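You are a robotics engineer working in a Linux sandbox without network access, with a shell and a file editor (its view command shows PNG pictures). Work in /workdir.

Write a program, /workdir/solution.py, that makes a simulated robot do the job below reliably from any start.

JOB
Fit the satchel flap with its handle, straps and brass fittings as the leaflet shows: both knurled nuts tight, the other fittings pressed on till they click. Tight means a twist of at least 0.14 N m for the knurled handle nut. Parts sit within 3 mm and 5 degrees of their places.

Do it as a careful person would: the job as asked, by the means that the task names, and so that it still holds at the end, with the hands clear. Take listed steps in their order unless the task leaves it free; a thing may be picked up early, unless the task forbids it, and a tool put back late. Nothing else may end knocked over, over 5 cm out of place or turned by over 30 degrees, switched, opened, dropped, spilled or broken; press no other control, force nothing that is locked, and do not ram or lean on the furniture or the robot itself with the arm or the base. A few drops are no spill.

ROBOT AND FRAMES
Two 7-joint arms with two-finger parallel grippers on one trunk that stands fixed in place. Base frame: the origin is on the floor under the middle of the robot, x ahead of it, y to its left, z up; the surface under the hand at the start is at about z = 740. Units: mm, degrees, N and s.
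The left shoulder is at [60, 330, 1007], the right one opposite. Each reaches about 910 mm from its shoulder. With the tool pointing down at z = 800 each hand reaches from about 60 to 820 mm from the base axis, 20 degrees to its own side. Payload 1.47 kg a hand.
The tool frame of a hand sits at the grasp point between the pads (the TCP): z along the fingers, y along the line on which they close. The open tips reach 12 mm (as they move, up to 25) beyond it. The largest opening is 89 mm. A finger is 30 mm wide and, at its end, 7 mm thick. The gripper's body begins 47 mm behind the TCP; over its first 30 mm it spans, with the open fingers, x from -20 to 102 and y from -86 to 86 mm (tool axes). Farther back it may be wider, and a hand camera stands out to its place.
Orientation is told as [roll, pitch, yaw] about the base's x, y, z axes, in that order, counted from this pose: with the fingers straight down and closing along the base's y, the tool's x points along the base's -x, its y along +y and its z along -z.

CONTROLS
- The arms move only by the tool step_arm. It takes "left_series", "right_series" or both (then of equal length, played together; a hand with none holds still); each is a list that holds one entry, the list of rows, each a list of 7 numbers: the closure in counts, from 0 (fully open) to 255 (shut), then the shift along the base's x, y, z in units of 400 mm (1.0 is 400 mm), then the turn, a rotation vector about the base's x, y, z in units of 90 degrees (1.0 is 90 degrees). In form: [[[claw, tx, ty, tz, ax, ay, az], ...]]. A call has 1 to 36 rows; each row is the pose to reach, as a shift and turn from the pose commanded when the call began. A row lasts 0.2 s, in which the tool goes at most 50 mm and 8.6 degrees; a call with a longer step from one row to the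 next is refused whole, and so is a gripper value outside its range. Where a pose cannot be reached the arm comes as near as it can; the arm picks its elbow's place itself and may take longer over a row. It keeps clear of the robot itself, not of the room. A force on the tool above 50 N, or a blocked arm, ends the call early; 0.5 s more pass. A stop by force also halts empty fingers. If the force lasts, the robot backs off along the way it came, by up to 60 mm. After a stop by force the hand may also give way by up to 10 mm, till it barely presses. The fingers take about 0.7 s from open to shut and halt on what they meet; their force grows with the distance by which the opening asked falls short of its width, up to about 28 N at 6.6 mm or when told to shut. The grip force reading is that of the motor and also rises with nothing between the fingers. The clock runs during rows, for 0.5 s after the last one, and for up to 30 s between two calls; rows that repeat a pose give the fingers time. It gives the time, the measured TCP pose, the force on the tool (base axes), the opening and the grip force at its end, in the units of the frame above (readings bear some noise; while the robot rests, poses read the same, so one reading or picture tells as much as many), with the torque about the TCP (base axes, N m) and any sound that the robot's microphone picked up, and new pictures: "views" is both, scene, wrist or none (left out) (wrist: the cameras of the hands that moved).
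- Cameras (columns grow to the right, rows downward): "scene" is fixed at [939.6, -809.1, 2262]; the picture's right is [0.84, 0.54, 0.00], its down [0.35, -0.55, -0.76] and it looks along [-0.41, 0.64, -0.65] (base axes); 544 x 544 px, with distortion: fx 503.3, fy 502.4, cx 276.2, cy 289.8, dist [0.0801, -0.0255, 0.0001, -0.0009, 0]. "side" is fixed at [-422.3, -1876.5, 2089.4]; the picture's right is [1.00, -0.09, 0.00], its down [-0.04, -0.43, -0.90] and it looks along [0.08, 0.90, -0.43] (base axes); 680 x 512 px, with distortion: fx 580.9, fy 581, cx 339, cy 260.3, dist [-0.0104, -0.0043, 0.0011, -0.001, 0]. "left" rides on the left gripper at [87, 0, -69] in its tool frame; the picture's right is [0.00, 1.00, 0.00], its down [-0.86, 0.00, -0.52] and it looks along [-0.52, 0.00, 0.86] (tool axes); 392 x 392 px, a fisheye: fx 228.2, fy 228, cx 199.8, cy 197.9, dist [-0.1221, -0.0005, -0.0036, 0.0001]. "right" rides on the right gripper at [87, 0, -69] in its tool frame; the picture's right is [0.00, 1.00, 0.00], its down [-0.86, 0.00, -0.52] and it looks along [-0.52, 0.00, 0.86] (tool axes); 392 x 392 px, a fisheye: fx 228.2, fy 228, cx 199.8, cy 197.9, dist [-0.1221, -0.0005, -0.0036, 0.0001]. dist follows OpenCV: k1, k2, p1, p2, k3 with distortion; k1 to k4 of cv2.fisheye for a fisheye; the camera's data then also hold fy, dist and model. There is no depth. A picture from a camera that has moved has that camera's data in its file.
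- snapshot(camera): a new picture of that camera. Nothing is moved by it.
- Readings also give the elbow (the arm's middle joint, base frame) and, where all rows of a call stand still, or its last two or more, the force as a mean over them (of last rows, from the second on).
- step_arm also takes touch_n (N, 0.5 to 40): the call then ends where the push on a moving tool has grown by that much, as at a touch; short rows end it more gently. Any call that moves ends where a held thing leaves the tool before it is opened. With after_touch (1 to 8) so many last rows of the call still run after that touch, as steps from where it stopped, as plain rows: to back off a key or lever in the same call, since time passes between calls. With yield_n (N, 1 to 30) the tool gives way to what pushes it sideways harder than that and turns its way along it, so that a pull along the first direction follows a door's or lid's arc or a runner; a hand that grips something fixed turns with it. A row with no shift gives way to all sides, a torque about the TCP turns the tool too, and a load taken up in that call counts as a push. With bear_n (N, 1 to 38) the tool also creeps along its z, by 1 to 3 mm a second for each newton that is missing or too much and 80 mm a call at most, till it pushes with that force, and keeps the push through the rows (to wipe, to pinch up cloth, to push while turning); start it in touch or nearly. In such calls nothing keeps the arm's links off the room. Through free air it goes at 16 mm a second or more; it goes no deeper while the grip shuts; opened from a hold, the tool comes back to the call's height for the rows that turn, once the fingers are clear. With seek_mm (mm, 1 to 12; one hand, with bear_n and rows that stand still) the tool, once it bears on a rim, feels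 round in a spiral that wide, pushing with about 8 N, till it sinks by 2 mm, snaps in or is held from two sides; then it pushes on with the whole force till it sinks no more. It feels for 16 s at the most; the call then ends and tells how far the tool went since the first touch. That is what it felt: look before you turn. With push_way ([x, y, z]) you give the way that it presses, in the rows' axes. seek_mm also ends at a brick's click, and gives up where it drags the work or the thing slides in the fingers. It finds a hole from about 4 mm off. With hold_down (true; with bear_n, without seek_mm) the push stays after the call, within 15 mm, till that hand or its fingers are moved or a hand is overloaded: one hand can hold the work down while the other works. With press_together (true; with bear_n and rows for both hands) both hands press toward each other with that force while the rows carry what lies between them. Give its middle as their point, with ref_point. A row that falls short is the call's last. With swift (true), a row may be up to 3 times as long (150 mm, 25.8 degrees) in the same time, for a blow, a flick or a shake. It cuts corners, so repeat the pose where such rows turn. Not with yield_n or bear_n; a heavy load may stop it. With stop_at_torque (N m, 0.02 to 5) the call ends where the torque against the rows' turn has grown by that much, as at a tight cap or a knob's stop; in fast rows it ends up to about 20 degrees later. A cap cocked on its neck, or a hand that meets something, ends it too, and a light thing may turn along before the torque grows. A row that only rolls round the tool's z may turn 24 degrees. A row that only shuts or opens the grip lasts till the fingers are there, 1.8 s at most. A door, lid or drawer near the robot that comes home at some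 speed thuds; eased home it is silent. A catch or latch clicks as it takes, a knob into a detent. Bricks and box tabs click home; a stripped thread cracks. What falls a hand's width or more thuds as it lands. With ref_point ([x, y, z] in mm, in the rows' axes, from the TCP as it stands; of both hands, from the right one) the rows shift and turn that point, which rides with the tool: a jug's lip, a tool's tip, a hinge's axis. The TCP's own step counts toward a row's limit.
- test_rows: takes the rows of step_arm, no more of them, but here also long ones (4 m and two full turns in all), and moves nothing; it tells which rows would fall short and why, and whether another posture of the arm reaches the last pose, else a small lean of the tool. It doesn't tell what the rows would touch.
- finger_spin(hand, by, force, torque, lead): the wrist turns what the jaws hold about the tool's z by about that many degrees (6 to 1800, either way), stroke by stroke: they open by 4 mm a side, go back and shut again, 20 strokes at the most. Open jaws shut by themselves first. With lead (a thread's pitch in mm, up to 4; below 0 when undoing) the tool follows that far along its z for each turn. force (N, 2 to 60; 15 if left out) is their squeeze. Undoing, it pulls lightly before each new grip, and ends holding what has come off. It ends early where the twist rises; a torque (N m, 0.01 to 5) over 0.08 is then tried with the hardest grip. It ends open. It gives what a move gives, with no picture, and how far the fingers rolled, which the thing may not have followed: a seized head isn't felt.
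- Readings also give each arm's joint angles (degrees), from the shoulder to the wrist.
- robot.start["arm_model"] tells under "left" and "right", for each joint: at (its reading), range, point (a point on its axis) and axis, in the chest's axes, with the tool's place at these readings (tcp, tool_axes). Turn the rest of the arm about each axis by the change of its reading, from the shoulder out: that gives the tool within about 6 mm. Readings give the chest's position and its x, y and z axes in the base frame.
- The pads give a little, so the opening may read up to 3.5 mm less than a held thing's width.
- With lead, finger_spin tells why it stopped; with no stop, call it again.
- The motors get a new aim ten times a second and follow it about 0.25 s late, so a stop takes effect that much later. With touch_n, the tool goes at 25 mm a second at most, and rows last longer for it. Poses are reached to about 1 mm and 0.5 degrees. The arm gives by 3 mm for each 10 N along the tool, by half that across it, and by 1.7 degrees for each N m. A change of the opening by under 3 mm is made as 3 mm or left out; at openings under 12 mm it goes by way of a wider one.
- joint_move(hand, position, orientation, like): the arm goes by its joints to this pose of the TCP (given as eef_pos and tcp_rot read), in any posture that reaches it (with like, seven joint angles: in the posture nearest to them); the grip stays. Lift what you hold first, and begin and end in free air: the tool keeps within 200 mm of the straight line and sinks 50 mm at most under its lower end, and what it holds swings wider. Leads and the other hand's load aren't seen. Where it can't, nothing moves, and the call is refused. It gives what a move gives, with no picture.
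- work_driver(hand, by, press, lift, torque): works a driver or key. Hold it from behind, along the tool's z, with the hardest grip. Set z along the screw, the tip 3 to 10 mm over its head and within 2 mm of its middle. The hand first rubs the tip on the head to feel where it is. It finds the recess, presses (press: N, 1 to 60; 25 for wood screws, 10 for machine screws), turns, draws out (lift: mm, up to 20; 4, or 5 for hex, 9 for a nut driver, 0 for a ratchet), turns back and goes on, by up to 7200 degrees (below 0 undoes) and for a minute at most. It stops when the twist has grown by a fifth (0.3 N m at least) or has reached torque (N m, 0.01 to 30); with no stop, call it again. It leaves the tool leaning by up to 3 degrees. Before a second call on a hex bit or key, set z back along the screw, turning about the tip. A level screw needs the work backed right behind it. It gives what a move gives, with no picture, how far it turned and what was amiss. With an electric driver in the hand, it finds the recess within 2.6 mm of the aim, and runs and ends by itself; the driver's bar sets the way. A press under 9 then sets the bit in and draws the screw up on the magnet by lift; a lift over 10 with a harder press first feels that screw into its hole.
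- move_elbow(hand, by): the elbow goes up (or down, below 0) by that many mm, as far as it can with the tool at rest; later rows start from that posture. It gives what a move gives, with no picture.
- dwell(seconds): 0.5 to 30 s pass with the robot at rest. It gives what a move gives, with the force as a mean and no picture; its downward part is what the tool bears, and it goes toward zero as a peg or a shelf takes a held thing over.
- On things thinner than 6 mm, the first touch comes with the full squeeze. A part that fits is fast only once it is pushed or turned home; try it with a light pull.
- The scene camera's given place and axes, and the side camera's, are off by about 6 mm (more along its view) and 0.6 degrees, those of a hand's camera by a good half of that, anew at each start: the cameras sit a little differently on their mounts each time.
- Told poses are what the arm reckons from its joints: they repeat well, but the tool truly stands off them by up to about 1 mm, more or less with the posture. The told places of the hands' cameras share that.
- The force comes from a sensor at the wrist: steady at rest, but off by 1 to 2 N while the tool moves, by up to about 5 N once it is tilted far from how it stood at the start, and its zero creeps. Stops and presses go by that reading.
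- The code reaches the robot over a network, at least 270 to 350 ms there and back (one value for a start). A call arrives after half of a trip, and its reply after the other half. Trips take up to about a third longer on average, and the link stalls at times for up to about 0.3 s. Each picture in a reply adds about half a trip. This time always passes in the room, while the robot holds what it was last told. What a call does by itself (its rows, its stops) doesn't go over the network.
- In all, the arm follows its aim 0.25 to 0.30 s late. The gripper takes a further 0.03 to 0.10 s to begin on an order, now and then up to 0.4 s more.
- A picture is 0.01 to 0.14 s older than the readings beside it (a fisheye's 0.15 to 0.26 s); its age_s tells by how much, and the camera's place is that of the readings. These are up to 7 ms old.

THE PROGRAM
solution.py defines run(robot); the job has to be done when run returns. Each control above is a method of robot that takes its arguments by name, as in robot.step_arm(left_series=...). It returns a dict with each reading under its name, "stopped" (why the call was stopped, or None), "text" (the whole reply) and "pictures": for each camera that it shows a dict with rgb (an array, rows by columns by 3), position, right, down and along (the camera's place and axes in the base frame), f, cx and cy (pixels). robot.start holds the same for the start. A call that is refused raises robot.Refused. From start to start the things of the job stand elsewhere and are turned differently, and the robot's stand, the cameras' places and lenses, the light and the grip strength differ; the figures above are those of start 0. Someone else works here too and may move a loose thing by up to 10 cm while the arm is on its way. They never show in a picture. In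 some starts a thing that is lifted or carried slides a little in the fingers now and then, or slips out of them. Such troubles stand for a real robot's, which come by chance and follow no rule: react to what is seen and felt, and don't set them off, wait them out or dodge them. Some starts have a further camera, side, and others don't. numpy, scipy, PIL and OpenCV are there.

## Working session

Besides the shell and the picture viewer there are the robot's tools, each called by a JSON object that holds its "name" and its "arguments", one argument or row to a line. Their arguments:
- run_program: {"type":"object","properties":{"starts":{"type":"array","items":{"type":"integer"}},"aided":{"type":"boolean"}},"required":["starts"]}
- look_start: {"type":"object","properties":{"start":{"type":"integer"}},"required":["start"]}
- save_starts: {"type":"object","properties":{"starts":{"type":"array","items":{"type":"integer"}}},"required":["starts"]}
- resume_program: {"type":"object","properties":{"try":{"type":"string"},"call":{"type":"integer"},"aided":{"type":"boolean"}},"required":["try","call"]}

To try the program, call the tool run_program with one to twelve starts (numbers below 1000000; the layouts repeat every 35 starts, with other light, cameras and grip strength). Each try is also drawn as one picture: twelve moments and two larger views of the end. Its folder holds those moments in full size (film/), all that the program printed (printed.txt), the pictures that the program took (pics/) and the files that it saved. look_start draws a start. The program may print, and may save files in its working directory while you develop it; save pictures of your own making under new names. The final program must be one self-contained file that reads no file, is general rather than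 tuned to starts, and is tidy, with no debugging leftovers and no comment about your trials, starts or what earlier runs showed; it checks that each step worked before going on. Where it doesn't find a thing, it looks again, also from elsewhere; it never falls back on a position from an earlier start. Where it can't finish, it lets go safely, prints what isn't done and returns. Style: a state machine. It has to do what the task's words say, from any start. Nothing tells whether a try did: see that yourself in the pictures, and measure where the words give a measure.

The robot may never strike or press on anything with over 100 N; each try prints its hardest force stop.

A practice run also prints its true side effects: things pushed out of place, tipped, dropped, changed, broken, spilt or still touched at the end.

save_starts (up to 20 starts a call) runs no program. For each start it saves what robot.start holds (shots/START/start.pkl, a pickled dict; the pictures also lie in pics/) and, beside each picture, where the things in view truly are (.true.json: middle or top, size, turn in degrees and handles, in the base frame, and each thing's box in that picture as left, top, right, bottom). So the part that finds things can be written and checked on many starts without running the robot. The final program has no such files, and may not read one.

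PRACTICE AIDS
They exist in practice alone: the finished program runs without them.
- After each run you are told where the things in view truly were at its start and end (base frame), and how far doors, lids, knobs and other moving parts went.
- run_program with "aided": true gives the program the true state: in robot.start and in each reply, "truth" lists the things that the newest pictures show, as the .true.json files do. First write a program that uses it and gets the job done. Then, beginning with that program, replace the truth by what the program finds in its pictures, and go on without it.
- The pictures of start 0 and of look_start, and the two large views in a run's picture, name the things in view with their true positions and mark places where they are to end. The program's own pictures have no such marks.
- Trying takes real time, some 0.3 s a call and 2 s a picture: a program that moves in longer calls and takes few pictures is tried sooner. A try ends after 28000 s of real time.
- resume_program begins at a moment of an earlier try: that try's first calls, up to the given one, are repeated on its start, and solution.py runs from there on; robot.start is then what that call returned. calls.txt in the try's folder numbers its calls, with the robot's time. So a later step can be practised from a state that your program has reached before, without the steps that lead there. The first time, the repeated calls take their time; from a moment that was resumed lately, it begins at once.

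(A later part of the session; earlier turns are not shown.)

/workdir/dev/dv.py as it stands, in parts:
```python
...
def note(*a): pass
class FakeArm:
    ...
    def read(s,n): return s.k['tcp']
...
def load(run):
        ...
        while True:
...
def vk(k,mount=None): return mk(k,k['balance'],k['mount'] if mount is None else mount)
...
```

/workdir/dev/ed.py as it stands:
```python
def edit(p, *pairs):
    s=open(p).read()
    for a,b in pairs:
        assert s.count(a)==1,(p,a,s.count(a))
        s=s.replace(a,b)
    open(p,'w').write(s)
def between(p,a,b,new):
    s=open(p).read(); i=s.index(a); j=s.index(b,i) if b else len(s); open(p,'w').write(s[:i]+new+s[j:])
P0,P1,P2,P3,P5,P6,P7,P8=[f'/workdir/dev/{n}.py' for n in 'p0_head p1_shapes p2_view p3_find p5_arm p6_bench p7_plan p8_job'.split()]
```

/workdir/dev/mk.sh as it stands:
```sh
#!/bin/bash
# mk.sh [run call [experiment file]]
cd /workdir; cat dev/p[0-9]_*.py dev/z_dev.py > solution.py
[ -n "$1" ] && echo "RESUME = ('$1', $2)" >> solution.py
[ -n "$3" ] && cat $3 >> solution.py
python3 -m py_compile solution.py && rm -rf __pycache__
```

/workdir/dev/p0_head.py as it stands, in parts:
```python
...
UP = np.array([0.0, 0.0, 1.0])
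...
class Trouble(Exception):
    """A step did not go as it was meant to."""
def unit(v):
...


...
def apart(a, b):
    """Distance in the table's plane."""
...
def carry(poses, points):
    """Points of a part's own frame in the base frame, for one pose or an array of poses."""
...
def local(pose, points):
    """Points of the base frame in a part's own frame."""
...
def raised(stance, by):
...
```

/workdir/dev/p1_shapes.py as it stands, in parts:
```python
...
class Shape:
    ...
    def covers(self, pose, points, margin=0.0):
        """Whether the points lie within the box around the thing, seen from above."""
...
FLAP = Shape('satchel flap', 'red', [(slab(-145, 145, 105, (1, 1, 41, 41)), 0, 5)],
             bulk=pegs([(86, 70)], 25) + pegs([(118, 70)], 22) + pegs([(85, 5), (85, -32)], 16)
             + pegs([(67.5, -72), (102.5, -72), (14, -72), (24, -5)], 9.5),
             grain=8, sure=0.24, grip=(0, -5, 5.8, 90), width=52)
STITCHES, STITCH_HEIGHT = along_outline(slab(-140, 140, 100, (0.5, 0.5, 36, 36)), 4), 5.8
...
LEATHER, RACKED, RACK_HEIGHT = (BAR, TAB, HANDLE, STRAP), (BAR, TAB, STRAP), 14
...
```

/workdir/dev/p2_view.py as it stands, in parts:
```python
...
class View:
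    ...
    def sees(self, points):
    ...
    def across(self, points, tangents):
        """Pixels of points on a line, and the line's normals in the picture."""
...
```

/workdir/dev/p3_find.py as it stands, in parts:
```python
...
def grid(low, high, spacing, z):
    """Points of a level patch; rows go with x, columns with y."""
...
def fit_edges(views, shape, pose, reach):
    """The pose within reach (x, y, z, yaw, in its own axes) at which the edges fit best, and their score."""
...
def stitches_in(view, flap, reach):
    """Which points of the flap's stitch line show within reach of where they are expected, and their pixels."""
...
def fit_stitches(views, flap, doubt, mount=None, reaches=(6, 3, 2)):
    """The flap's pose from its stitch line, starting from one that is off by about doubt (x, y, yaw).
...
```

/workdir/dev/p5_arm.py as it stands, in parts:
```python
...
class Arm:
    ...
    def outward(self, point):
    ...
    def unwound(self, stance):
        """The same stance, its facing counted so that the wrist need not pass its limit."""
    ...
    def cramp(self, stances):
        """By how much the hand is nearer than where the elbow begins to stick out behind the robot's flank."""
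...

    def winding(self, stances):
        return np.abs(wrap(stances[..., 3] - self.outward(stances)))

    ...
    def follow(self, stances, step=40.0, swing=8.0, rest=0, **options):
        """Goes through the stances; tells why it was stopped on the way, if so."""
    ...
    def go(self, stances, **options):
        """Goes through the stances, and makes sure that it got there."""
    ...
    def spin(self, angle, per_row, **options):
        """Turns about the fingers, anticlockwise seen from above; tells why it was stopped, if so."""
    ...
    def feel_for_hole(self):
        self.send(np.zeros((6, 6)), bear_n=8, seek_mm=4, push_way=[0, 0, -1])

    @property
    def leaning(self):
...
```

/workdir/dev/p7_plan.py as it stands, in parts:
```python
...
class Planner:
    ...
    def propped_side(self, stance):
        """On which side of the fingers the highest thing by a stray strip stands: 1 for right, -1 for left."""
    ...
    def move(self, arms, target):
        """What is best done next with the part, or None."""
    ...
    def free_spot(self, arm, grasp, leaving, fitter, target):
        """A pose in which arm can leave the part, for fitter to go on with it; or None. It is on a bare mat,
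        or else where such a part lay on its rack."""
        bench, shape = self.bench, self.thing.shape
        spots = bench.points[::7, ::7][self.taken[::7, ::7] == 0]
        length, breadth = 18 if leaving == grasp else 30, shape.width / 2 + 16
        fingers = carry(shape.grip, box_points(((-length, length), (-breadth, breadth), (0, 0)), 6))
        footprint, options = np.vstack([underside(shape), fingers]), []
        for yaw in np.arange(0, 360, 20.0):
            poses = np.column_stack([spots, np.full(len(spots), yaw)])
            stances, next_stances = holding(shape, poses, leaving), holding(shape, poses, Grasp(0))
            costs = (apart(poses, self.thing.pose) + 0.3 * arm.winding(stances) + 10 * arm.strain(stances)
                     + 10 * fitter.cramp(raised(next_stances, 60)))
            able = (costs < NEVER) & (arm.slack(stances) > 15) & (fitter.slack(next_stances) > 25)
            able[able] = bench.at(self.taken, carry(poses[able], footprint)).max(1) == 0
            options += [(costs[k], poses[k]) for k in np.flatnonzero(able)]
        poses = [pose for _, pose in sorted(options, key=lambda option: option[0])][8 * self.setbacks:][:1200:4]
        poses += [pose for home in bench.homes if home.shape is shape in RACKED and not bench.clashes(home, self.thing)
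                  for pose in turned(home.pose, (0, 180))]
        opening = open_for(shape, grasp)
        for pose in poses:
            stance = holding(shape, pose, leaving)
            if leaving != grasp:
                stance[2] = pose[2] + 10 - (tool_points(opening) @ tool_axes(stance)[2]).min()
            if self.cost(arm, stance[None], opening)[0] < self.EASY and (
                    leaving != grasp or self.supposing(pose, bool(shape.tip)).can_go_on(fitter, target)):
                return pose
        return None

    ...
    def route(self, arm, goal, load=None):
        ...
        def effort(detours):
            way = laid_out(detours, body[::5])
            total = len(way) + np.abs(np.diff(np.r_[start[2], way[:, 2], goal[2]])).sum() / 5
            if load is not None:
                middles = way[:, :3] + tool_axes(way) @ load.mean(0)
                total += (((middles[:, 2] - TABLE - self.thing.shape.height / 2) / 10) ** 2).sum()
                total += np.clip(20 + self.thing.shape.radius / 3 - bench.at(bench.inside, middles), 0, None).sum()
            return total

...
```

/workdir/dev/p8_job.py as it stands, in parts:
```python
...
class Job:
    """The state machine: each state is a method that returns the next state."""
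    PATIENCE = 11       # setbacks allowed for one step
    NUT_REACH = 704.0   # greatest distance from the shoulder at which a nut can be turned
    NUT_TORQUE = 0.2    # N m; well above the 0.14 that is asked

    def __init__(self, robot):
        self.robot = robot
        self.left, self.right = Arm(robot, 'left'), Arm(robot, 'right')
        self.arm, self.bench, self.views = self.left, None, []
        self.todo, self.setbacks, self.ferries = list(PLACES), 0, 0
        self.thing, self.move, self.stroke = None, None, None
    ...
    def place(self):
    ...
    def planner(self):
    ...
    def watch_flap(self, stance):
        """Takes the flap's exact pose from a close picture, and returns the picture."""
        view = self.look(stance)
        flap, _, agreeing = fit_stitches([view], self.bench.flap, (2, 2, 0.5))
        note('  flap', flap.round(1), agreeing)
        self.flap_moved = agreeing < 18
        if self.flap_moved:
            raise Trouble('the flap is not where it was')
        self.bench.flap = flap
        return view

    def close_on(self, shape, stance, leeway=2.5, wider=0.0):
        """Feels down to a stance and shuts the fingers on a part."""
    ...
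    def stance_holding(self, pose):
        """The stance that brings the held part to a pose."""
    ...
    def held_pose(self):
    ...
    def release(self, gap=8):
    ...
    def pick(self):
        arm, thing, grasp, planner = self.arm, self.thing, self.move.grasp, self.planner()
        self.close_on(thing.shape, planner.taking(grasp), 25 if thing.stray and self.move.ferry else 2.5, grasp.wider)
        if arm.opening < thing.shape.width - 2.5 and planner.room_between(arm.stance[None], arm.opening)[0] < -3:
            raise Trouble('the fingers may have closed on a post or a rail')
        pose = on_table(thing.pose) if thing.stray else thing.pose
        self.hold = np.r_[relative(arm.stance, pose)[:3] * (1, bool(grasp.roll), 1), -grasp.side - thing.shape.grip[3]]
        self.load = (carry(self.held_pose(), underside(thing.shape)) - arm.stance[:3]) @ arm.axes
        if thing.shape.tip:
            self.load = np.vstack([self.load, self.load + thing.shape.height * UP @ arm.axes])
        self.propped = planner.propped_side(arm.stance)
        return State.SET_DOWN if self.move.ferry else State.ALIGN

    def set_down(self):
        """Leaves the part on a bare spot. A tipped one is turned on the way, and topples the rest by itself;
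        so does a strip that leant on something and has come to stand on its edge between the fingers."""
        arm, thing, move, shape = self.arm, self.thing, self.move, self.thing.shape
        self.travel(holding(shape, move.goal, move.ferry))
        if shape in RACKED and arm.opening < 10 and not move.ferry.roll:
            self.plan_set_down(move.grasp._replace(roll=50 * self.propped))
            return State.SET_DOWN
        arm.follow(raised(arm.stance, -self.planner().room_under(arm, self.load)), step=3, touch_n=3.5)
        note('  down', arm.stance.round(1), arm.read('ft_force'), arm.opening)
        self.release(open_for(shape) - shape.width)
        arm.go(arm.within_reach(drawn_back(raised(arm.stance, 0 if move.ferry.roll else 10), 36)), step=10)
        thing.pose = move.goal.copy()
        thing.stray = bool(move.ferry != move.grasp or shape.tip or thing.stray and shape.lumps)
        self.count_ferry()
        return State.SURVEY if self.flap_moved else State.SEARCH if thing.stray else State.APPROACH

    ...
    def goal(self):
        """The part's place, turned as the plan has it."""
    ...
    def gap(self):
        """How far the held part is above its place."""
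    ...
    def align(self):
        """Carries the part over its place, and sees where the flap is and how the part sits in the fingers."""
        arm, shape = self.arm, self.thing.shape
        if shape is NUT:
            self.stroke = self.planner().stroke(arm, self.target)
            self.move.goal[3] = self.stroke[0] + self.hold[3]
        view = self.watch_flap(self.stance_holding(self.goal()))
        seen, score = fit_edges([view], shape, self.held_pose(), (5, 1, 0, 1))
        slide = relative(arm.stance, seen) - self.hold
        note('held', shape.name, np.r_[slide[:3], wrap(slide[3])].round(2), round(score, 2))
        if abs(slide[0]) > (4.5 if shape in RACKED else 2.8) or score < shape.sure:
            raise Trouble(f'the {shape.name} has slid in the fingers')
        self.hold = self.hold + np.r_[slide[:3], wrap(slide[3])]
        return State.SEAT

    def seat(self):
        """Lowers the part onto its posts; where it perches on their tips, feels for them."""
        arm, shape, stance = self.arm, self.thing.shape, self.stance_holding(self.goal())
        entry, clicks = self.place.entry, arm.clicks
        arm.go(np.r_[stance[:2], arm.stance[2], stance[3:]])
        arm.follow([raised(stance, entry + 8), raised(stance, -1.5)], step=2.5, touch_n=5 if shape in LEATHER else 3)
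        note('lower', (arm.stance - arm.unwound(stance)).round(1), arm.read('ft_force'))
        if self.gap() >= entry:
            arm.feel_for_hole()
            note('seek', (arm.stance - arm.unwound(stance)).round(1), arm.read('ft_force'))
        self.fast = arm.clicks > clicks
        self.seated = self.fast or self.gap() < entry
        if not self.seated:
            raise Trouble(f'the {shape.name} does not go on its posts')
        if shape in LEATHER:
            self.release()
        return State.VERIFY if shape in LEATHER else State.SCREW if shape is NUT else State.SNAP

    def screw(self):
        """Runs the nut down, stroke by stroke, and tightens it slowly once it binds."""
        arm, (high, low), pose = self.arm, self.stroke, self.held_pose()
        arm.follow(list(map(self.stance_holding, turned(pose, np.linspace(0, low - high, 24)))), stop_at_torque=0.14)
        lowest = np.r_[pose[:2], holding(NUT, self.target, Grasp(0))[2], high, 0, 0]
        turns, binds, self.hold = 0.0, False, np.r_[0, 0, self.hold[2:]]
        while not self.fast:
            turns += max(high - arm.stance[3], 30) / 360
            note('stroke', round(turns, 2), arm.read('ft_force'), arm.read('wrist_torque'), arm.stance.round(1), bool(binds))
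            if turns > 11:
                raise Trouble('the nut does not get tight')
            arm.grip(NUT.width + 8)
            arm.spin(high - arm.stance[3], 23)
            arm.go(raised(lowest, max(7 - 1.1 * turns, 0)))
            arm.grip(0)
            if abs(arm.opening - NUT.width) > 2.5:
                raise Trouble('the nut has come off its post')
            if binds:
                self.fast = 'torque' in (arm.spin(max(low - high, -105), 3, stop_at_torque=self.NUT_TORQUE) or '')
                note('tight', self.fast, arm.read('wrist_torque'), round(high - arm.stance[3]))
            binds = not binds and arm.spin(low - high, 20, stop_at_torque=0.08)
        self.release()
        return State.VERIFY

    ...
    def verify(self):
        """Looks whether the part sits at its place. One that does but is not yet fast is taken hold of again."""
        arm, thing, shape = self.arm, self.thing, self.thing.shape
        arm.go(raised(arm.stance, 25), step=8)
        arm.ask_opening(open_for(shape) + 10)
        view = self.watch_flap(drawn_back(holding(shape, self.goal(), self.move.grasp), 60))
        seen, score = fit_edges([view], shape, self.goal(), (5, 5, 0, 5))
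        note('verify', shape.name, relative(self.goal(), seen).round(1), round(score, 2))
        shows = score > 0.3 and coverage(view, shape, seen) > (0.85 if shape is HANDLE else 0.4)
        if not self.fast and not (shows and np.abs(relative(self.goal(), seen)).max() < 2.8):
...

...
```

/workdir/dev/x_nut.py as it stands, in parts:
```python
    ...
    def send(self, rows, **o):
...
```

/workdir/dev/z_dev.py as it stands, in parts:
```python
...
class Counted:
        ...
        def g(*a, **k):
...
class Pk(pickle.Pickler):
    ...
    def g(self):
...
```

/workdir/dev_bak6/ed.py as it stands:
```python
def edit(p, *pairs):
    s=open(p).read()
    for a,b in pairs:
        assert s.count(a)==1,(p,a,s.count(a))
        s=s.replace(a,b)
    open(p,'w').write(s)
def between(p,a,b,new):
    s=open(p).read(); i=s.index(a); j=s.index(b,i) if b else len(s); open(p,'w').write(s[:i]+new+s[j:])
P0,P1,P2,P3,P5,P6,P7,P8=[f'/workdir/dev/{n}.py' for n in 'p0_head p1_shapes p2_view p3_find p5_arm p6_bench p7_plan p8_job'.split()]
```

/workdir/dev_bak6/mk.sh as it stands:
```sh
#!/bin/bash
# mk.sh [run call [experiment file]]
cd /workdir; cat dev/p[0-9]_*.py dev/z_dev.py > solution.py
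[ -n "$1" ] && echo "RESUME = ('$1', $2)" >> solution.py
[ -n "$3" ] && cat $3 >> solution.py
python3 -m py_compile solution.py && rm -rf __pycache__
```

```bash
cd /workdir; sed 's/  */ /g' runs/045_start51/log.txt | cut -c1-260 | head -40
```

```text
SCREW call 282 t 0 real 544 knurled handle nut
284 12 [ 1.1 -0.8 0.1 0.3 0.3 -81.3] -> [733.8 375.6 789. 7.5 0.2 0.4] [-3.8 1.7 8.4] [ 0.09 -0.05 0.02] 18.4 [([651.0, 302.0, 753.0], -99.0, 0), ([733.0, 376.0, 769.0], -98.0, 0)]
286 12 [ -0.5 -1.2 0. -0. -0. -88.7] -> [733.6 375.4 788.6 -80.9 0.1 0.7] [-1.6 2.6 6.9] [ 0.12 -0.06 0.01] 18.4 [([651.0, 301.0, 753.0], -99.0, 0), ([734.0, 376.0, 769.0], 174.0, 0)]
stroke 0.47 [-1.6 2.6 6.9] [ 0.12 -0.06 0.01] [733.6 375.4 788.6 -80.9 0.1 0.7] False
288 1 [0. 0. 0. 0. 0. 0.] -> [733.6 375.3 788.5 -80.9 0. 0.7] [-0.4 0. -0.5] [ 0.01 -0.09 -0.01] 26.8 [([651.0, 301.0, 753.0], -99.0, 0), ([734.0, 376.0, 769.0], 174.0, 0)]
290 8 [ 0. 0. 0. -0. 0. 169.6] -> [732.5 373.5 783.7 87.8 0. 0.3] [0.5 0. 0.8] [ 0.15 -0.05 -0.35] 26.8 [([735.0, 272.0, 753.0], -52.0, 0), ([737.0, 383.0, 769.0], -136.0, 0)]
292 1 [ 1.1 1.6 8.6 -0. -0.3 0.9] -> [732.7 373.8 789.4 88.7 -0.1 0.4] [-1.6 -0.9 -3.8] [ 0.03 0.03 -0.32] 26.4 [([736.0, 272.0, 757.0], -51.0, 2), ([737.0, 383.0, 776.0], -135.0, 2)]
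294 1 [ 0.9 1.3 2.9 0.1 -0.4 0. ] -> [733.6 375.8 793.1 88.6 0.2 0.1] [-1.6 -1.1 -3.7] [-0.03 0.01 -0.32] 26.4 [([737.0, 275.0, 759.0], -51.0, 3), ([737.0, 385.0, 779.0], -135.0, 3)]
296 1 [0. 0. 0. 0. 0. 0.] -> [733.7 376. 794.2 89. 0.1 0.1] [-1.7 1. -0.2] [ 0.06 0.08 -0.2 ] 18.4 [([736.0, 275.0, 759.0], -50.0, 2), ([734.0, 385.0, 780.0], -134.0, 2)]
298 9 [ 0. 0. 0. 0. 0. -170.] -> [734.8 375.3 794.1 -80.6 -0.1 -0.5] [-0.4 0.5 -3.4] [ 0.05 -0.09 0.03] 18.4 [([702.0, 261.0, 759.0], -68.0, 2), ([736.0, 366.0, 780.0], 54.0, 2)]
stroke 0.94 [-0.4 0.5 -3.4] [ 0.05 -0.09 0.03] [734.8 375.3 794.1 -80.6 -0.1 -0.5] False
300 1 [0. 0. 0. 0. 0. 0.] -> [733.9 376.3 794.6 -81. 0.3 -0.2] [-0.4 -0.1 -0.3] [ 0.01 -0.1 0. ] 26.4 [([702.0, 262.0, 753.0], -68.0, 0), ([735.0, 368.0, 769.0], 54.0, 0)]
302 8 [ 0. 0. 0. -0. -0. 169.7] -> [733.9 376.7 793.7 89.1 -0. -0.5] [0.9 0.7 0.1] [ 0. -0.14 0. ] 26.8 [([704.0, 273.0, 753.0], -69.0, 0), ([738.0, 378.0, 769.0], 105.0, 0)]
304 1 [-0.2 -0.8 -1.2 0. 0.2 -0.1] -> [733.9 375.2 793.5 88.9 0.4 -0.3] [1.3 0.4 0.2] [ 0.01 -0.13 0. ] 26.8 [([704.0, 273.0, 753.0], -69.0, 0), ([738.0, 378.0, 769.0], 105.0, 0)]
306 1 [0. 0. 0. 0. 0. 0.] -> [734. 375. 793. 88.9 0.2 -0.1] [0.4 0. 0.1] [ 0.02 -0.13 -0.01] 18.4 [([701.0, 273.0, 753.0], -68.0, 0), ([734.0, 379.0, 769.0], 105.0, 0)]
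308 9 [ 0. 0. 0. 0. -0. -170.] -> [734. 374.6 792.5 -81.1 -0.1 0.1] [ 0. 0.9 -0.3] [ 0.05 -0.1 -0.01] 18.4 [([701.0, 265.0, 753.0], -68.0, 0), ([734.0, 371.0, 769.0], -65.0, 0)]
stroke 1.41 [ 0. 0.9 -0.3] [ 0.05 -0.1 -0.01] [734. 374.6 792.5 -81.1 -0.1 0.1] False
310 1 [0. 0. 0. 0. 0. 0.] -> [734. 374.6 792.5 -81. 0. 0.1] [-0.4 -0.1 -0.4] [ 0.01 -0.09 0. ] 26.8 [([701.0, 265.0, 753.0], -68.0, 0), ([734.0, 371.0, 769.0], -65.0, 0)]
312 8 [ 0. 0. 0. -0.1 -0.1 169.7] -> [733.5 375.4 792.8 88.7 0. -0.3] [-0.4 0.3 -0.3] [-0.03 -0.09 -0.01] 26.8 [([701.0, 265.0, 753.0], -68.0, 0), ([735.0, 371.0, 769.0], -63.0, 0)]
314 1 [-0.1 0.1 -0.9 -0. 0.1 0.2] -> [733.6 375.5 791.8 88.7 0. -0.3] [-0.5 0.2 -0.4] [-0.02 -0.1 -0.01] 26.8 [([701.0, 265.0, 753.0], -68.0, 0), ([735.0, 371.0, 769.0], -63.0, 0)]
316 1 [0. 0. 0. 0. 0. 0.] -> [733.9 375.5 792. 88.7 0.1 -0.3] [ 0.5 0.3 -0.2] [-0.01 -0.11 0. ] 18.8 [([701.0, 265.0, 753.0], -68.0, 0), ([734.0, 371.0, 769.0], -63.0, 0)]
318 9 [ 0. 0. 0. 0. -0. -170.] -> [733.2 375. 791.6 -81.1 0.1 -0. ] [-2. -1.1 -0.2] [ 0. -0.12 0. ] 18.8 [([699.0, 273.0, 753.0], -68.0, 0), ([732.0, 379.0, 768.0], 128.0, 0)]
stroke 1.88 [-2. -1.1 -0.2] [ 0. -0.12 0. ] [733.2 375. 791.6 -81.1 0.1 -0. ] False
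 TROUBLE Trouble('the nut does not get tight')
```

```bash
cd /workdir; cat > /tmp/f1.py <<'E'
exec(open('/workdir/dev/dv.py').read())
def stats(v,flap):
    shown,pix=stitches_in(v,flap,2)
    P=carry(flap,STITCHES[0]+STITCH_HEIGHT*UP); uv,n=v.across(P,carry((0,0,0,flap[3]),STITCHES[1]))
    ok=shown&(np.abs(((pix-uv)*n).sum(1))<0.6); vis=v.sees(P)&(unit(v.eye-P)[:,2]>0.45)
    t=STITCHES[1][:,:2]; w=lambda m:np.linalg.eigvalsh(t[m].T@t[m])[0]
    return ok.sum(),vis.sum(),w(ok),w(vis)
rng=np.random.default_rng(0); G=[];B=[]
for s in (36,41,46,49,53,38,40):
    for i,k in enumerate(load(f'044_start{s}')):
        if k['state'] in('align','verify'):
            v=vk(k); f,_,a=fit_stitches([v],k['flap'],(2,2,.5)); G.append((s,i,k['place'],k['state']=='align',*stats(v,f),*(f-k['flap'])[[0,1,3]]))
            d=np.r_[rng.normal(0,8,2),0,rng.normal(0,2)]; g,_,a=fit_stitches([v],f+d,(2,2,.5)); B.append((s,i,apart(g,f),abs(g[3]-f[3]),*stats(v,g)))
G=np.array(G,float);B=np.array(B); pickle.dump((G,B),open('/tmp/f1.pkl','wb'))
print(len(G)); print(G[np.argsort(G[:,4]/G[:,5])[:12]]); print(G[np.argsort(G[:,6])[:12]])
bad=B[(B[:,2]>0.7)|(B[:,3]>0.4)]; print(len(bad),(bad[:,4]>=18).sum()); print(bad[np.argsort(-bad[:,4]/bad[:,5])[:12]]); print(bad[np.argsort(-bad[:,6])[:8]])
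E
time python3 /tmp/f1.py
```

```text
256
[[ 46.    42.     6.     1.     2.    71.     0.    28.21   0.01  -6.3   -0.06]
 [ 46.    38.     6.     0.    57.   168.     1.    72.88   2.74  -2.57  -0.03]
 [ 46.    68.     9.     0.    37.   108.     8.49  46.82  -0.22   0.28   0.02]
 [ 41.    61.    14.     0.    50.   145.    12.77  62.91  -2.87  -1.68   0.73]
 [ 49.    21.     2.     1.    33.    94.    11.48  42.93   0.59  -0.33   0.12]
 [ 41.    65.    15.     0.    60.   168.    19.5   62.42  -1.73   6.77  -0.7 ]
 [ 41.    44.     9.     1.    33.    92.     6.89  41.57   0.67  -0.4    0.06]
 [ 41.    25.     3.     0.    78.   215.    24.    79.4   -0.05   0.06  -0.01]
 [ 41.    42.     8.     0.    46.   121.    19.25  47.66   0.47  -0.21  -0.18]
 [ 53.    25.     3.     0.    84.   213.    29.    77.4   -0.2    0.06  -0.01]
 [ 41.    28.     4.     0.    54.   136.     0.    34.13   0.03  -0.    -0.37]
 [ 41.    33.     5.     0.    72.   181.    33.07  73.48  -0.67  -0.33  -0.5 ]]
[[ 41.    28.     4.     0.    54.   136.     0.    34.13   0.03  -0.    -0.37]
 [ 41.    27.     4.     1.    50.    97.     0.     9.96   0.01  -0.     0.02]
 [ 36.    75.    16.     1.    52.    69.     0.     0.    -0.2   -0.03  -0.05]
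 [ 46.    42.     6.     1.     2.    71.     0.    28.21   0.01  -6.3   -0.06]
 [ 49.    15.     0.     1.    37.    83.     0.    13.    -0.12  -0.01  -0.03]
 [ 40.    15.     0.     1.    38.    87.     0.    22.     0.47   0.02  -0.1 ]
 [ 49.    78.    16.     1.    51.    69.     0.     0.    -0.22  -0.01   0.  ]
 [ 53.    27.     4.     1.    49.    95.     0.     8.96  -1.01  -0.01   0.04]
 [ 38.    27.     4.     1.    47.    91.     0.     8.62  -0.29   0.02   0.02]
 [ 40.    27.     4.     1.    48.    93.     0.     8.43  -0.65  -0.03   0.06]
 [ 40.    74.    16.     1.    51.    76.     0.     0.     0.19   1.64   0.03]
 [ 38.    67.    16.     1.    55.    74.     0.     0.    -0.32   0.02  -0.07]]
143 94
[[ 53.    78.     2.17   0.04  51.    75.     0.     0.  ]
 [ 41.    67.     3.74   0.06  52.    78.     0.     0.  ]
 [ 36.    24.     8.1    0.01  87.   145.     0.    44.6 ]
 [ 38.    67.     9.31   0.07  53.    90.     0.    17.04]
 [ 46.    38.    10.89   0.01  95.   162.    36.77  69.29]
 [ 53.    68.     7.41   0.07  37.    71.     6.01  26.25]
 [ 53.    27.     2.75   0.    49.    95.     0.     8.43]
 [ 41.    47.     4.93   0.02  50.    97.     0.    41.97]
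 [ 38.    27.     2.93   0.    47.    92.     0.     8.97]
 [ 40.    27.     4.9    0.    49.    96.     0.     9.02]
 [ 38.    51.    13.68   0.    39.    78.     0.    33.49]
 [ 49.    27.    16.11   0.01  43.    87.     0.    10.94]]
[[ 46.    38.    10.89   0.01  95.   162.    36.77  69.29]
 [ 36.    25.     1.18   0.15  55.   214.    15.82  78.4 ]
 [ 46.    37.     6.75   0.08  42.    88.     8.01  41.52]
 [ 53.    68.     7.41   0.07  37.    71.     6.01  26.25]
 [ 38.    22.     5.15   0.05  47.   132.     6.    47.58]
 [ 36.    41.     7.21   6.82  14.   150.     6.    61.67]
 [ 38.    49.     4.16   0.03  73.   181.     5.98  85.02]
 [ 53.    48.    10.35   0.06  25.   105.     5.    46.52]]
real	0m41.610s
user	0m37.941s
sys	0m1.080s
```

```bash
cd /workdir; cat > /tmp/f2.py <<'E'
exec(open('/workdir/dev/dv.py').read())
def track(v,flap,R):
    near=fit_stitches([v],flap,(2,2,.5)); far=fit_stitches([v],flap,(8,8,2),reaches=R)
    return near,far
rng=np.random.default_rng(0); G=[]
R=(24,12,6,3,2)
for s in (36,41,46,49,53,38,40):
    for i,k in enumerate(load(f'044_start{s}')):
        if k['state'] in('align','verify'):
            v=vk(k); n,f=track(v,k['flap'],R); t=(n if n[2]+10>f[2] else f)[0]
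            d=np.r_[rng.normal(0,8,2),0,rng.normal(0,2)]; n2,f2=track(v,t+d,R)
            G.append((s,i,k['place'],n[2],f[2],apart(n[0],f[0]),n2[2],f2[2],apart(n2[0],t),apart(f2[0],t)))
G=np.array(G,float)
print(G[np.argsort(G[:,3]-G[:,4])[:8]])
e=np.where(G[:,7]>G[:,6]+10,G[:,9],G[:,8]); c=np.where(G[:,7]>G[:,6]+10,G[:,7],G[:,6])
print('near wrong',(G[:,8]>.8).sum(),'far wrong',(G[:,9]>.8).sum(),'both',(e>.8).sum(),'undetected',((e>.8)&(c>=18)).sum(), 'with fewer pts',((e>.8)&(c>=18)&(c<G[:,3]-10)).sum())
E
time python3 /tmp/f2.py
```

```text
[[46.   38.    6.   56.   95.   10.89 53.   95.   19.65  0.  ]
 [46.   42.    6.    2.   33.   16.8   1.   33.   16.07  0.14]
 [38.   63.   15.   69.   77.    0.12 33.   77.   17.97  0.12]
 [53.   28.    4.   55.   58.   20.38 55.   58.    0.06 20.41]
 [49.   16.    0.   89.   91.    0.    1.   89.   15.88  0.  ]
 [53.   39.    8.   43.   45.    0.03 45.   45.    0.04  0.04]
 [41.   28.    4.   54.   56.   20.62  3.   53.   24.76 10.15]
 [46.   30.    4.   72.   74.    0.04 60.   73.   20.41  0.  ]]
near wrong 143 far wrong 22 both 25 undetected 25 with fewer pts 3
real	1m46.490s
user	1m38.518s
sys	0m4.291s
```

```bash
cd /workdir; python3 - <<'E'
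exec(open('/workdir/dev/ed.py').read())
edit(P5,('''        self.send(np.zeros((6, 6)), bear_n=8, seek_mm=4, push_way=[0, 0, -1])
''','''        self.send(np.zeros((6, 6)), bear_n=8, seek_mm=4, push_way=[0, 0, -1])
        self.send(np.zeros((5, 6)), bear_n=1, push_way=[0, 0, -1])
'''),
('''    def winding(self''','''    def sprawl(self, points):
        """By what angle the arm swings farther out to its side than leaves the elbow over free floor."""
        return np.clip(-self.side * self.outward(points) - 22, 0, None)

    def winding(self'''))
edit(P7,('''                     + 10 * fitter.cramp(raised(next_stances, 60)))''','''                     + 10 * fitter.cramp(raised(next_stances, 60)) + 30 * arm.sprawl(poses))'''),
('''            if load is not None:
                middles''','''            total += (np.clip(arm.sprawl(way) - max(arm.sprawl(start), arm.sprawl(goal)), 0, None) ** 2).sum()
            if load is not None:
                middles'''))
edit(P8,('''        flap, _, agreeing = fit_stitches([view], self.bench.flap, (2, 2, 0.5))
''','''        near = fit_stitches([view], self.bench.flap, (2, 2, 0.5))
        far = fit_stitches([view], self.bench.flap, (8, 8, 2), reaches=(24, 12, 6, 3, 2))
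        flap, _, agreeing = far if far[2] > near[2] + 12 else near
'''),
("self.held_pose(), (5, 1, 0, 1))","self.held_pose(), (5, 1, 0, 1 if shape in LEATHER else 0))"),
('''        seen, score = fit_edges([view], shape, self.goal(), (5, 5, 0, 5))
''','''        proud = 0 if self.fast or shape in LEATHER else self.place.entry / 3
        seen, score = fit_edges([view], shape, raised(self.goal(), proud), (5, 5, 0, 5))
'''),
('''            arm.spin(high - arm.stance[3], 23)
''','''            if arm.spin(high - arm.stance[3], 23, stop_at_torque=0.2):
                raise Trouble('the open fingers caught on something beside the nut')
'''),
('''        arm, thing, grasp, planner = self.arm, self.thing, self.move.grasp, self.planner()
        self.close_on(''','''        arm, thing, grasp, planner = self.arm, self.thing, self.move.grasp, self.planner()
        unloaded = arm.read('ft_force')[2]
        self.close_on('''),
('''        self.propped = planner.propped_side(arm.stance)
''','''        self.propped = planner.propped_side(arm.stance)
        if thing.stray and FLAP.covers(self.bench.flap, thing.pose):
            self.try_lifting(unloaded)
'''),
('''    def set_down(self):''','''    def try_lifting(self, unloaded):
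        """Makes sure that the flap does not come up with what the fingers hold."""
        arm, stance = self.arm, self.arm.stance
        arm.go(raised(stance, 6), rest=3)
        note('  weight', unloaded - arm.read('ft_force')[2])
        if unloaded - arm.read('ft_force')[2] > 2:
            arm.go(stance)
            self.release()
            self.seated = apart(self.thing.pose, self.target) < 15
            raise Trouble(f'what was taken for the {self.thing.shape.name} holds fast to the flap')

    def set_down(self):'''))
between(P8,'''        """Lowers the part onto its posts; where''','''        self.fast = arm.clicks > clicks
        self.seated''','''        """Lowers the part onto its posts. Where it perches on their tips, it is lifted and tried a little aside,
        where they are then likeliest to be. As a last resort the hand feels round for them."""
        arm, shape, stance = self.arm, self.thing.shape, self.stance_holding(self.goal())
        entry, clicks = self.place.entry, arm.clicks
        spots = grid(stance - 2.4, stance + 2.5, 0.3, stance[2]).reshape(-1, 3)
        odds = np.exp(-apart(spots, stance) ** 2 / 1.5)
        for lift in [0] + [2.5] * self.PROBES:
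            aim = np.r_[spots[odds.argmax()], stance[3:]]
            arm.go(raised(aim, self.gap() + lift))
            arm.follow([raised(aim, self.gap() - 1), raised(aim, -1.5)], step=2.5, touch_n=5 if shape in LEATHER else 3)
            note('lower', (arm.stance - arm.unwound(stance)).round(1), arm.read('ft_force'), local(stance[:4], arm.stance[:3])[:2].round(1))
            if self.gap() < entry:
                break
            odds *= 1 - 0.9 * np.exp(-(apart(spots, arm.stance) / 0.8) ** 4)
        else:
            arm.feel_for_hole()
            note('seek', (arm.stance - arm.unwound(stance)).round(1), arm.read('ft_force'))
''')
edit(P8,('''    NUT_REACH = 704.0''','''    PROBES = 10         # further tries at putting a part on its posts
    NUT_REACH = 704.0'''))
E
grep -n "np.abs(relative(self.goal(), seen)).max()" dev/p8_job.py; dev/mk.sh
```

```text
460:        if not self.fast and not (shows and np.abs(relative(self.goal(), seen)).max() < 2.8):
```

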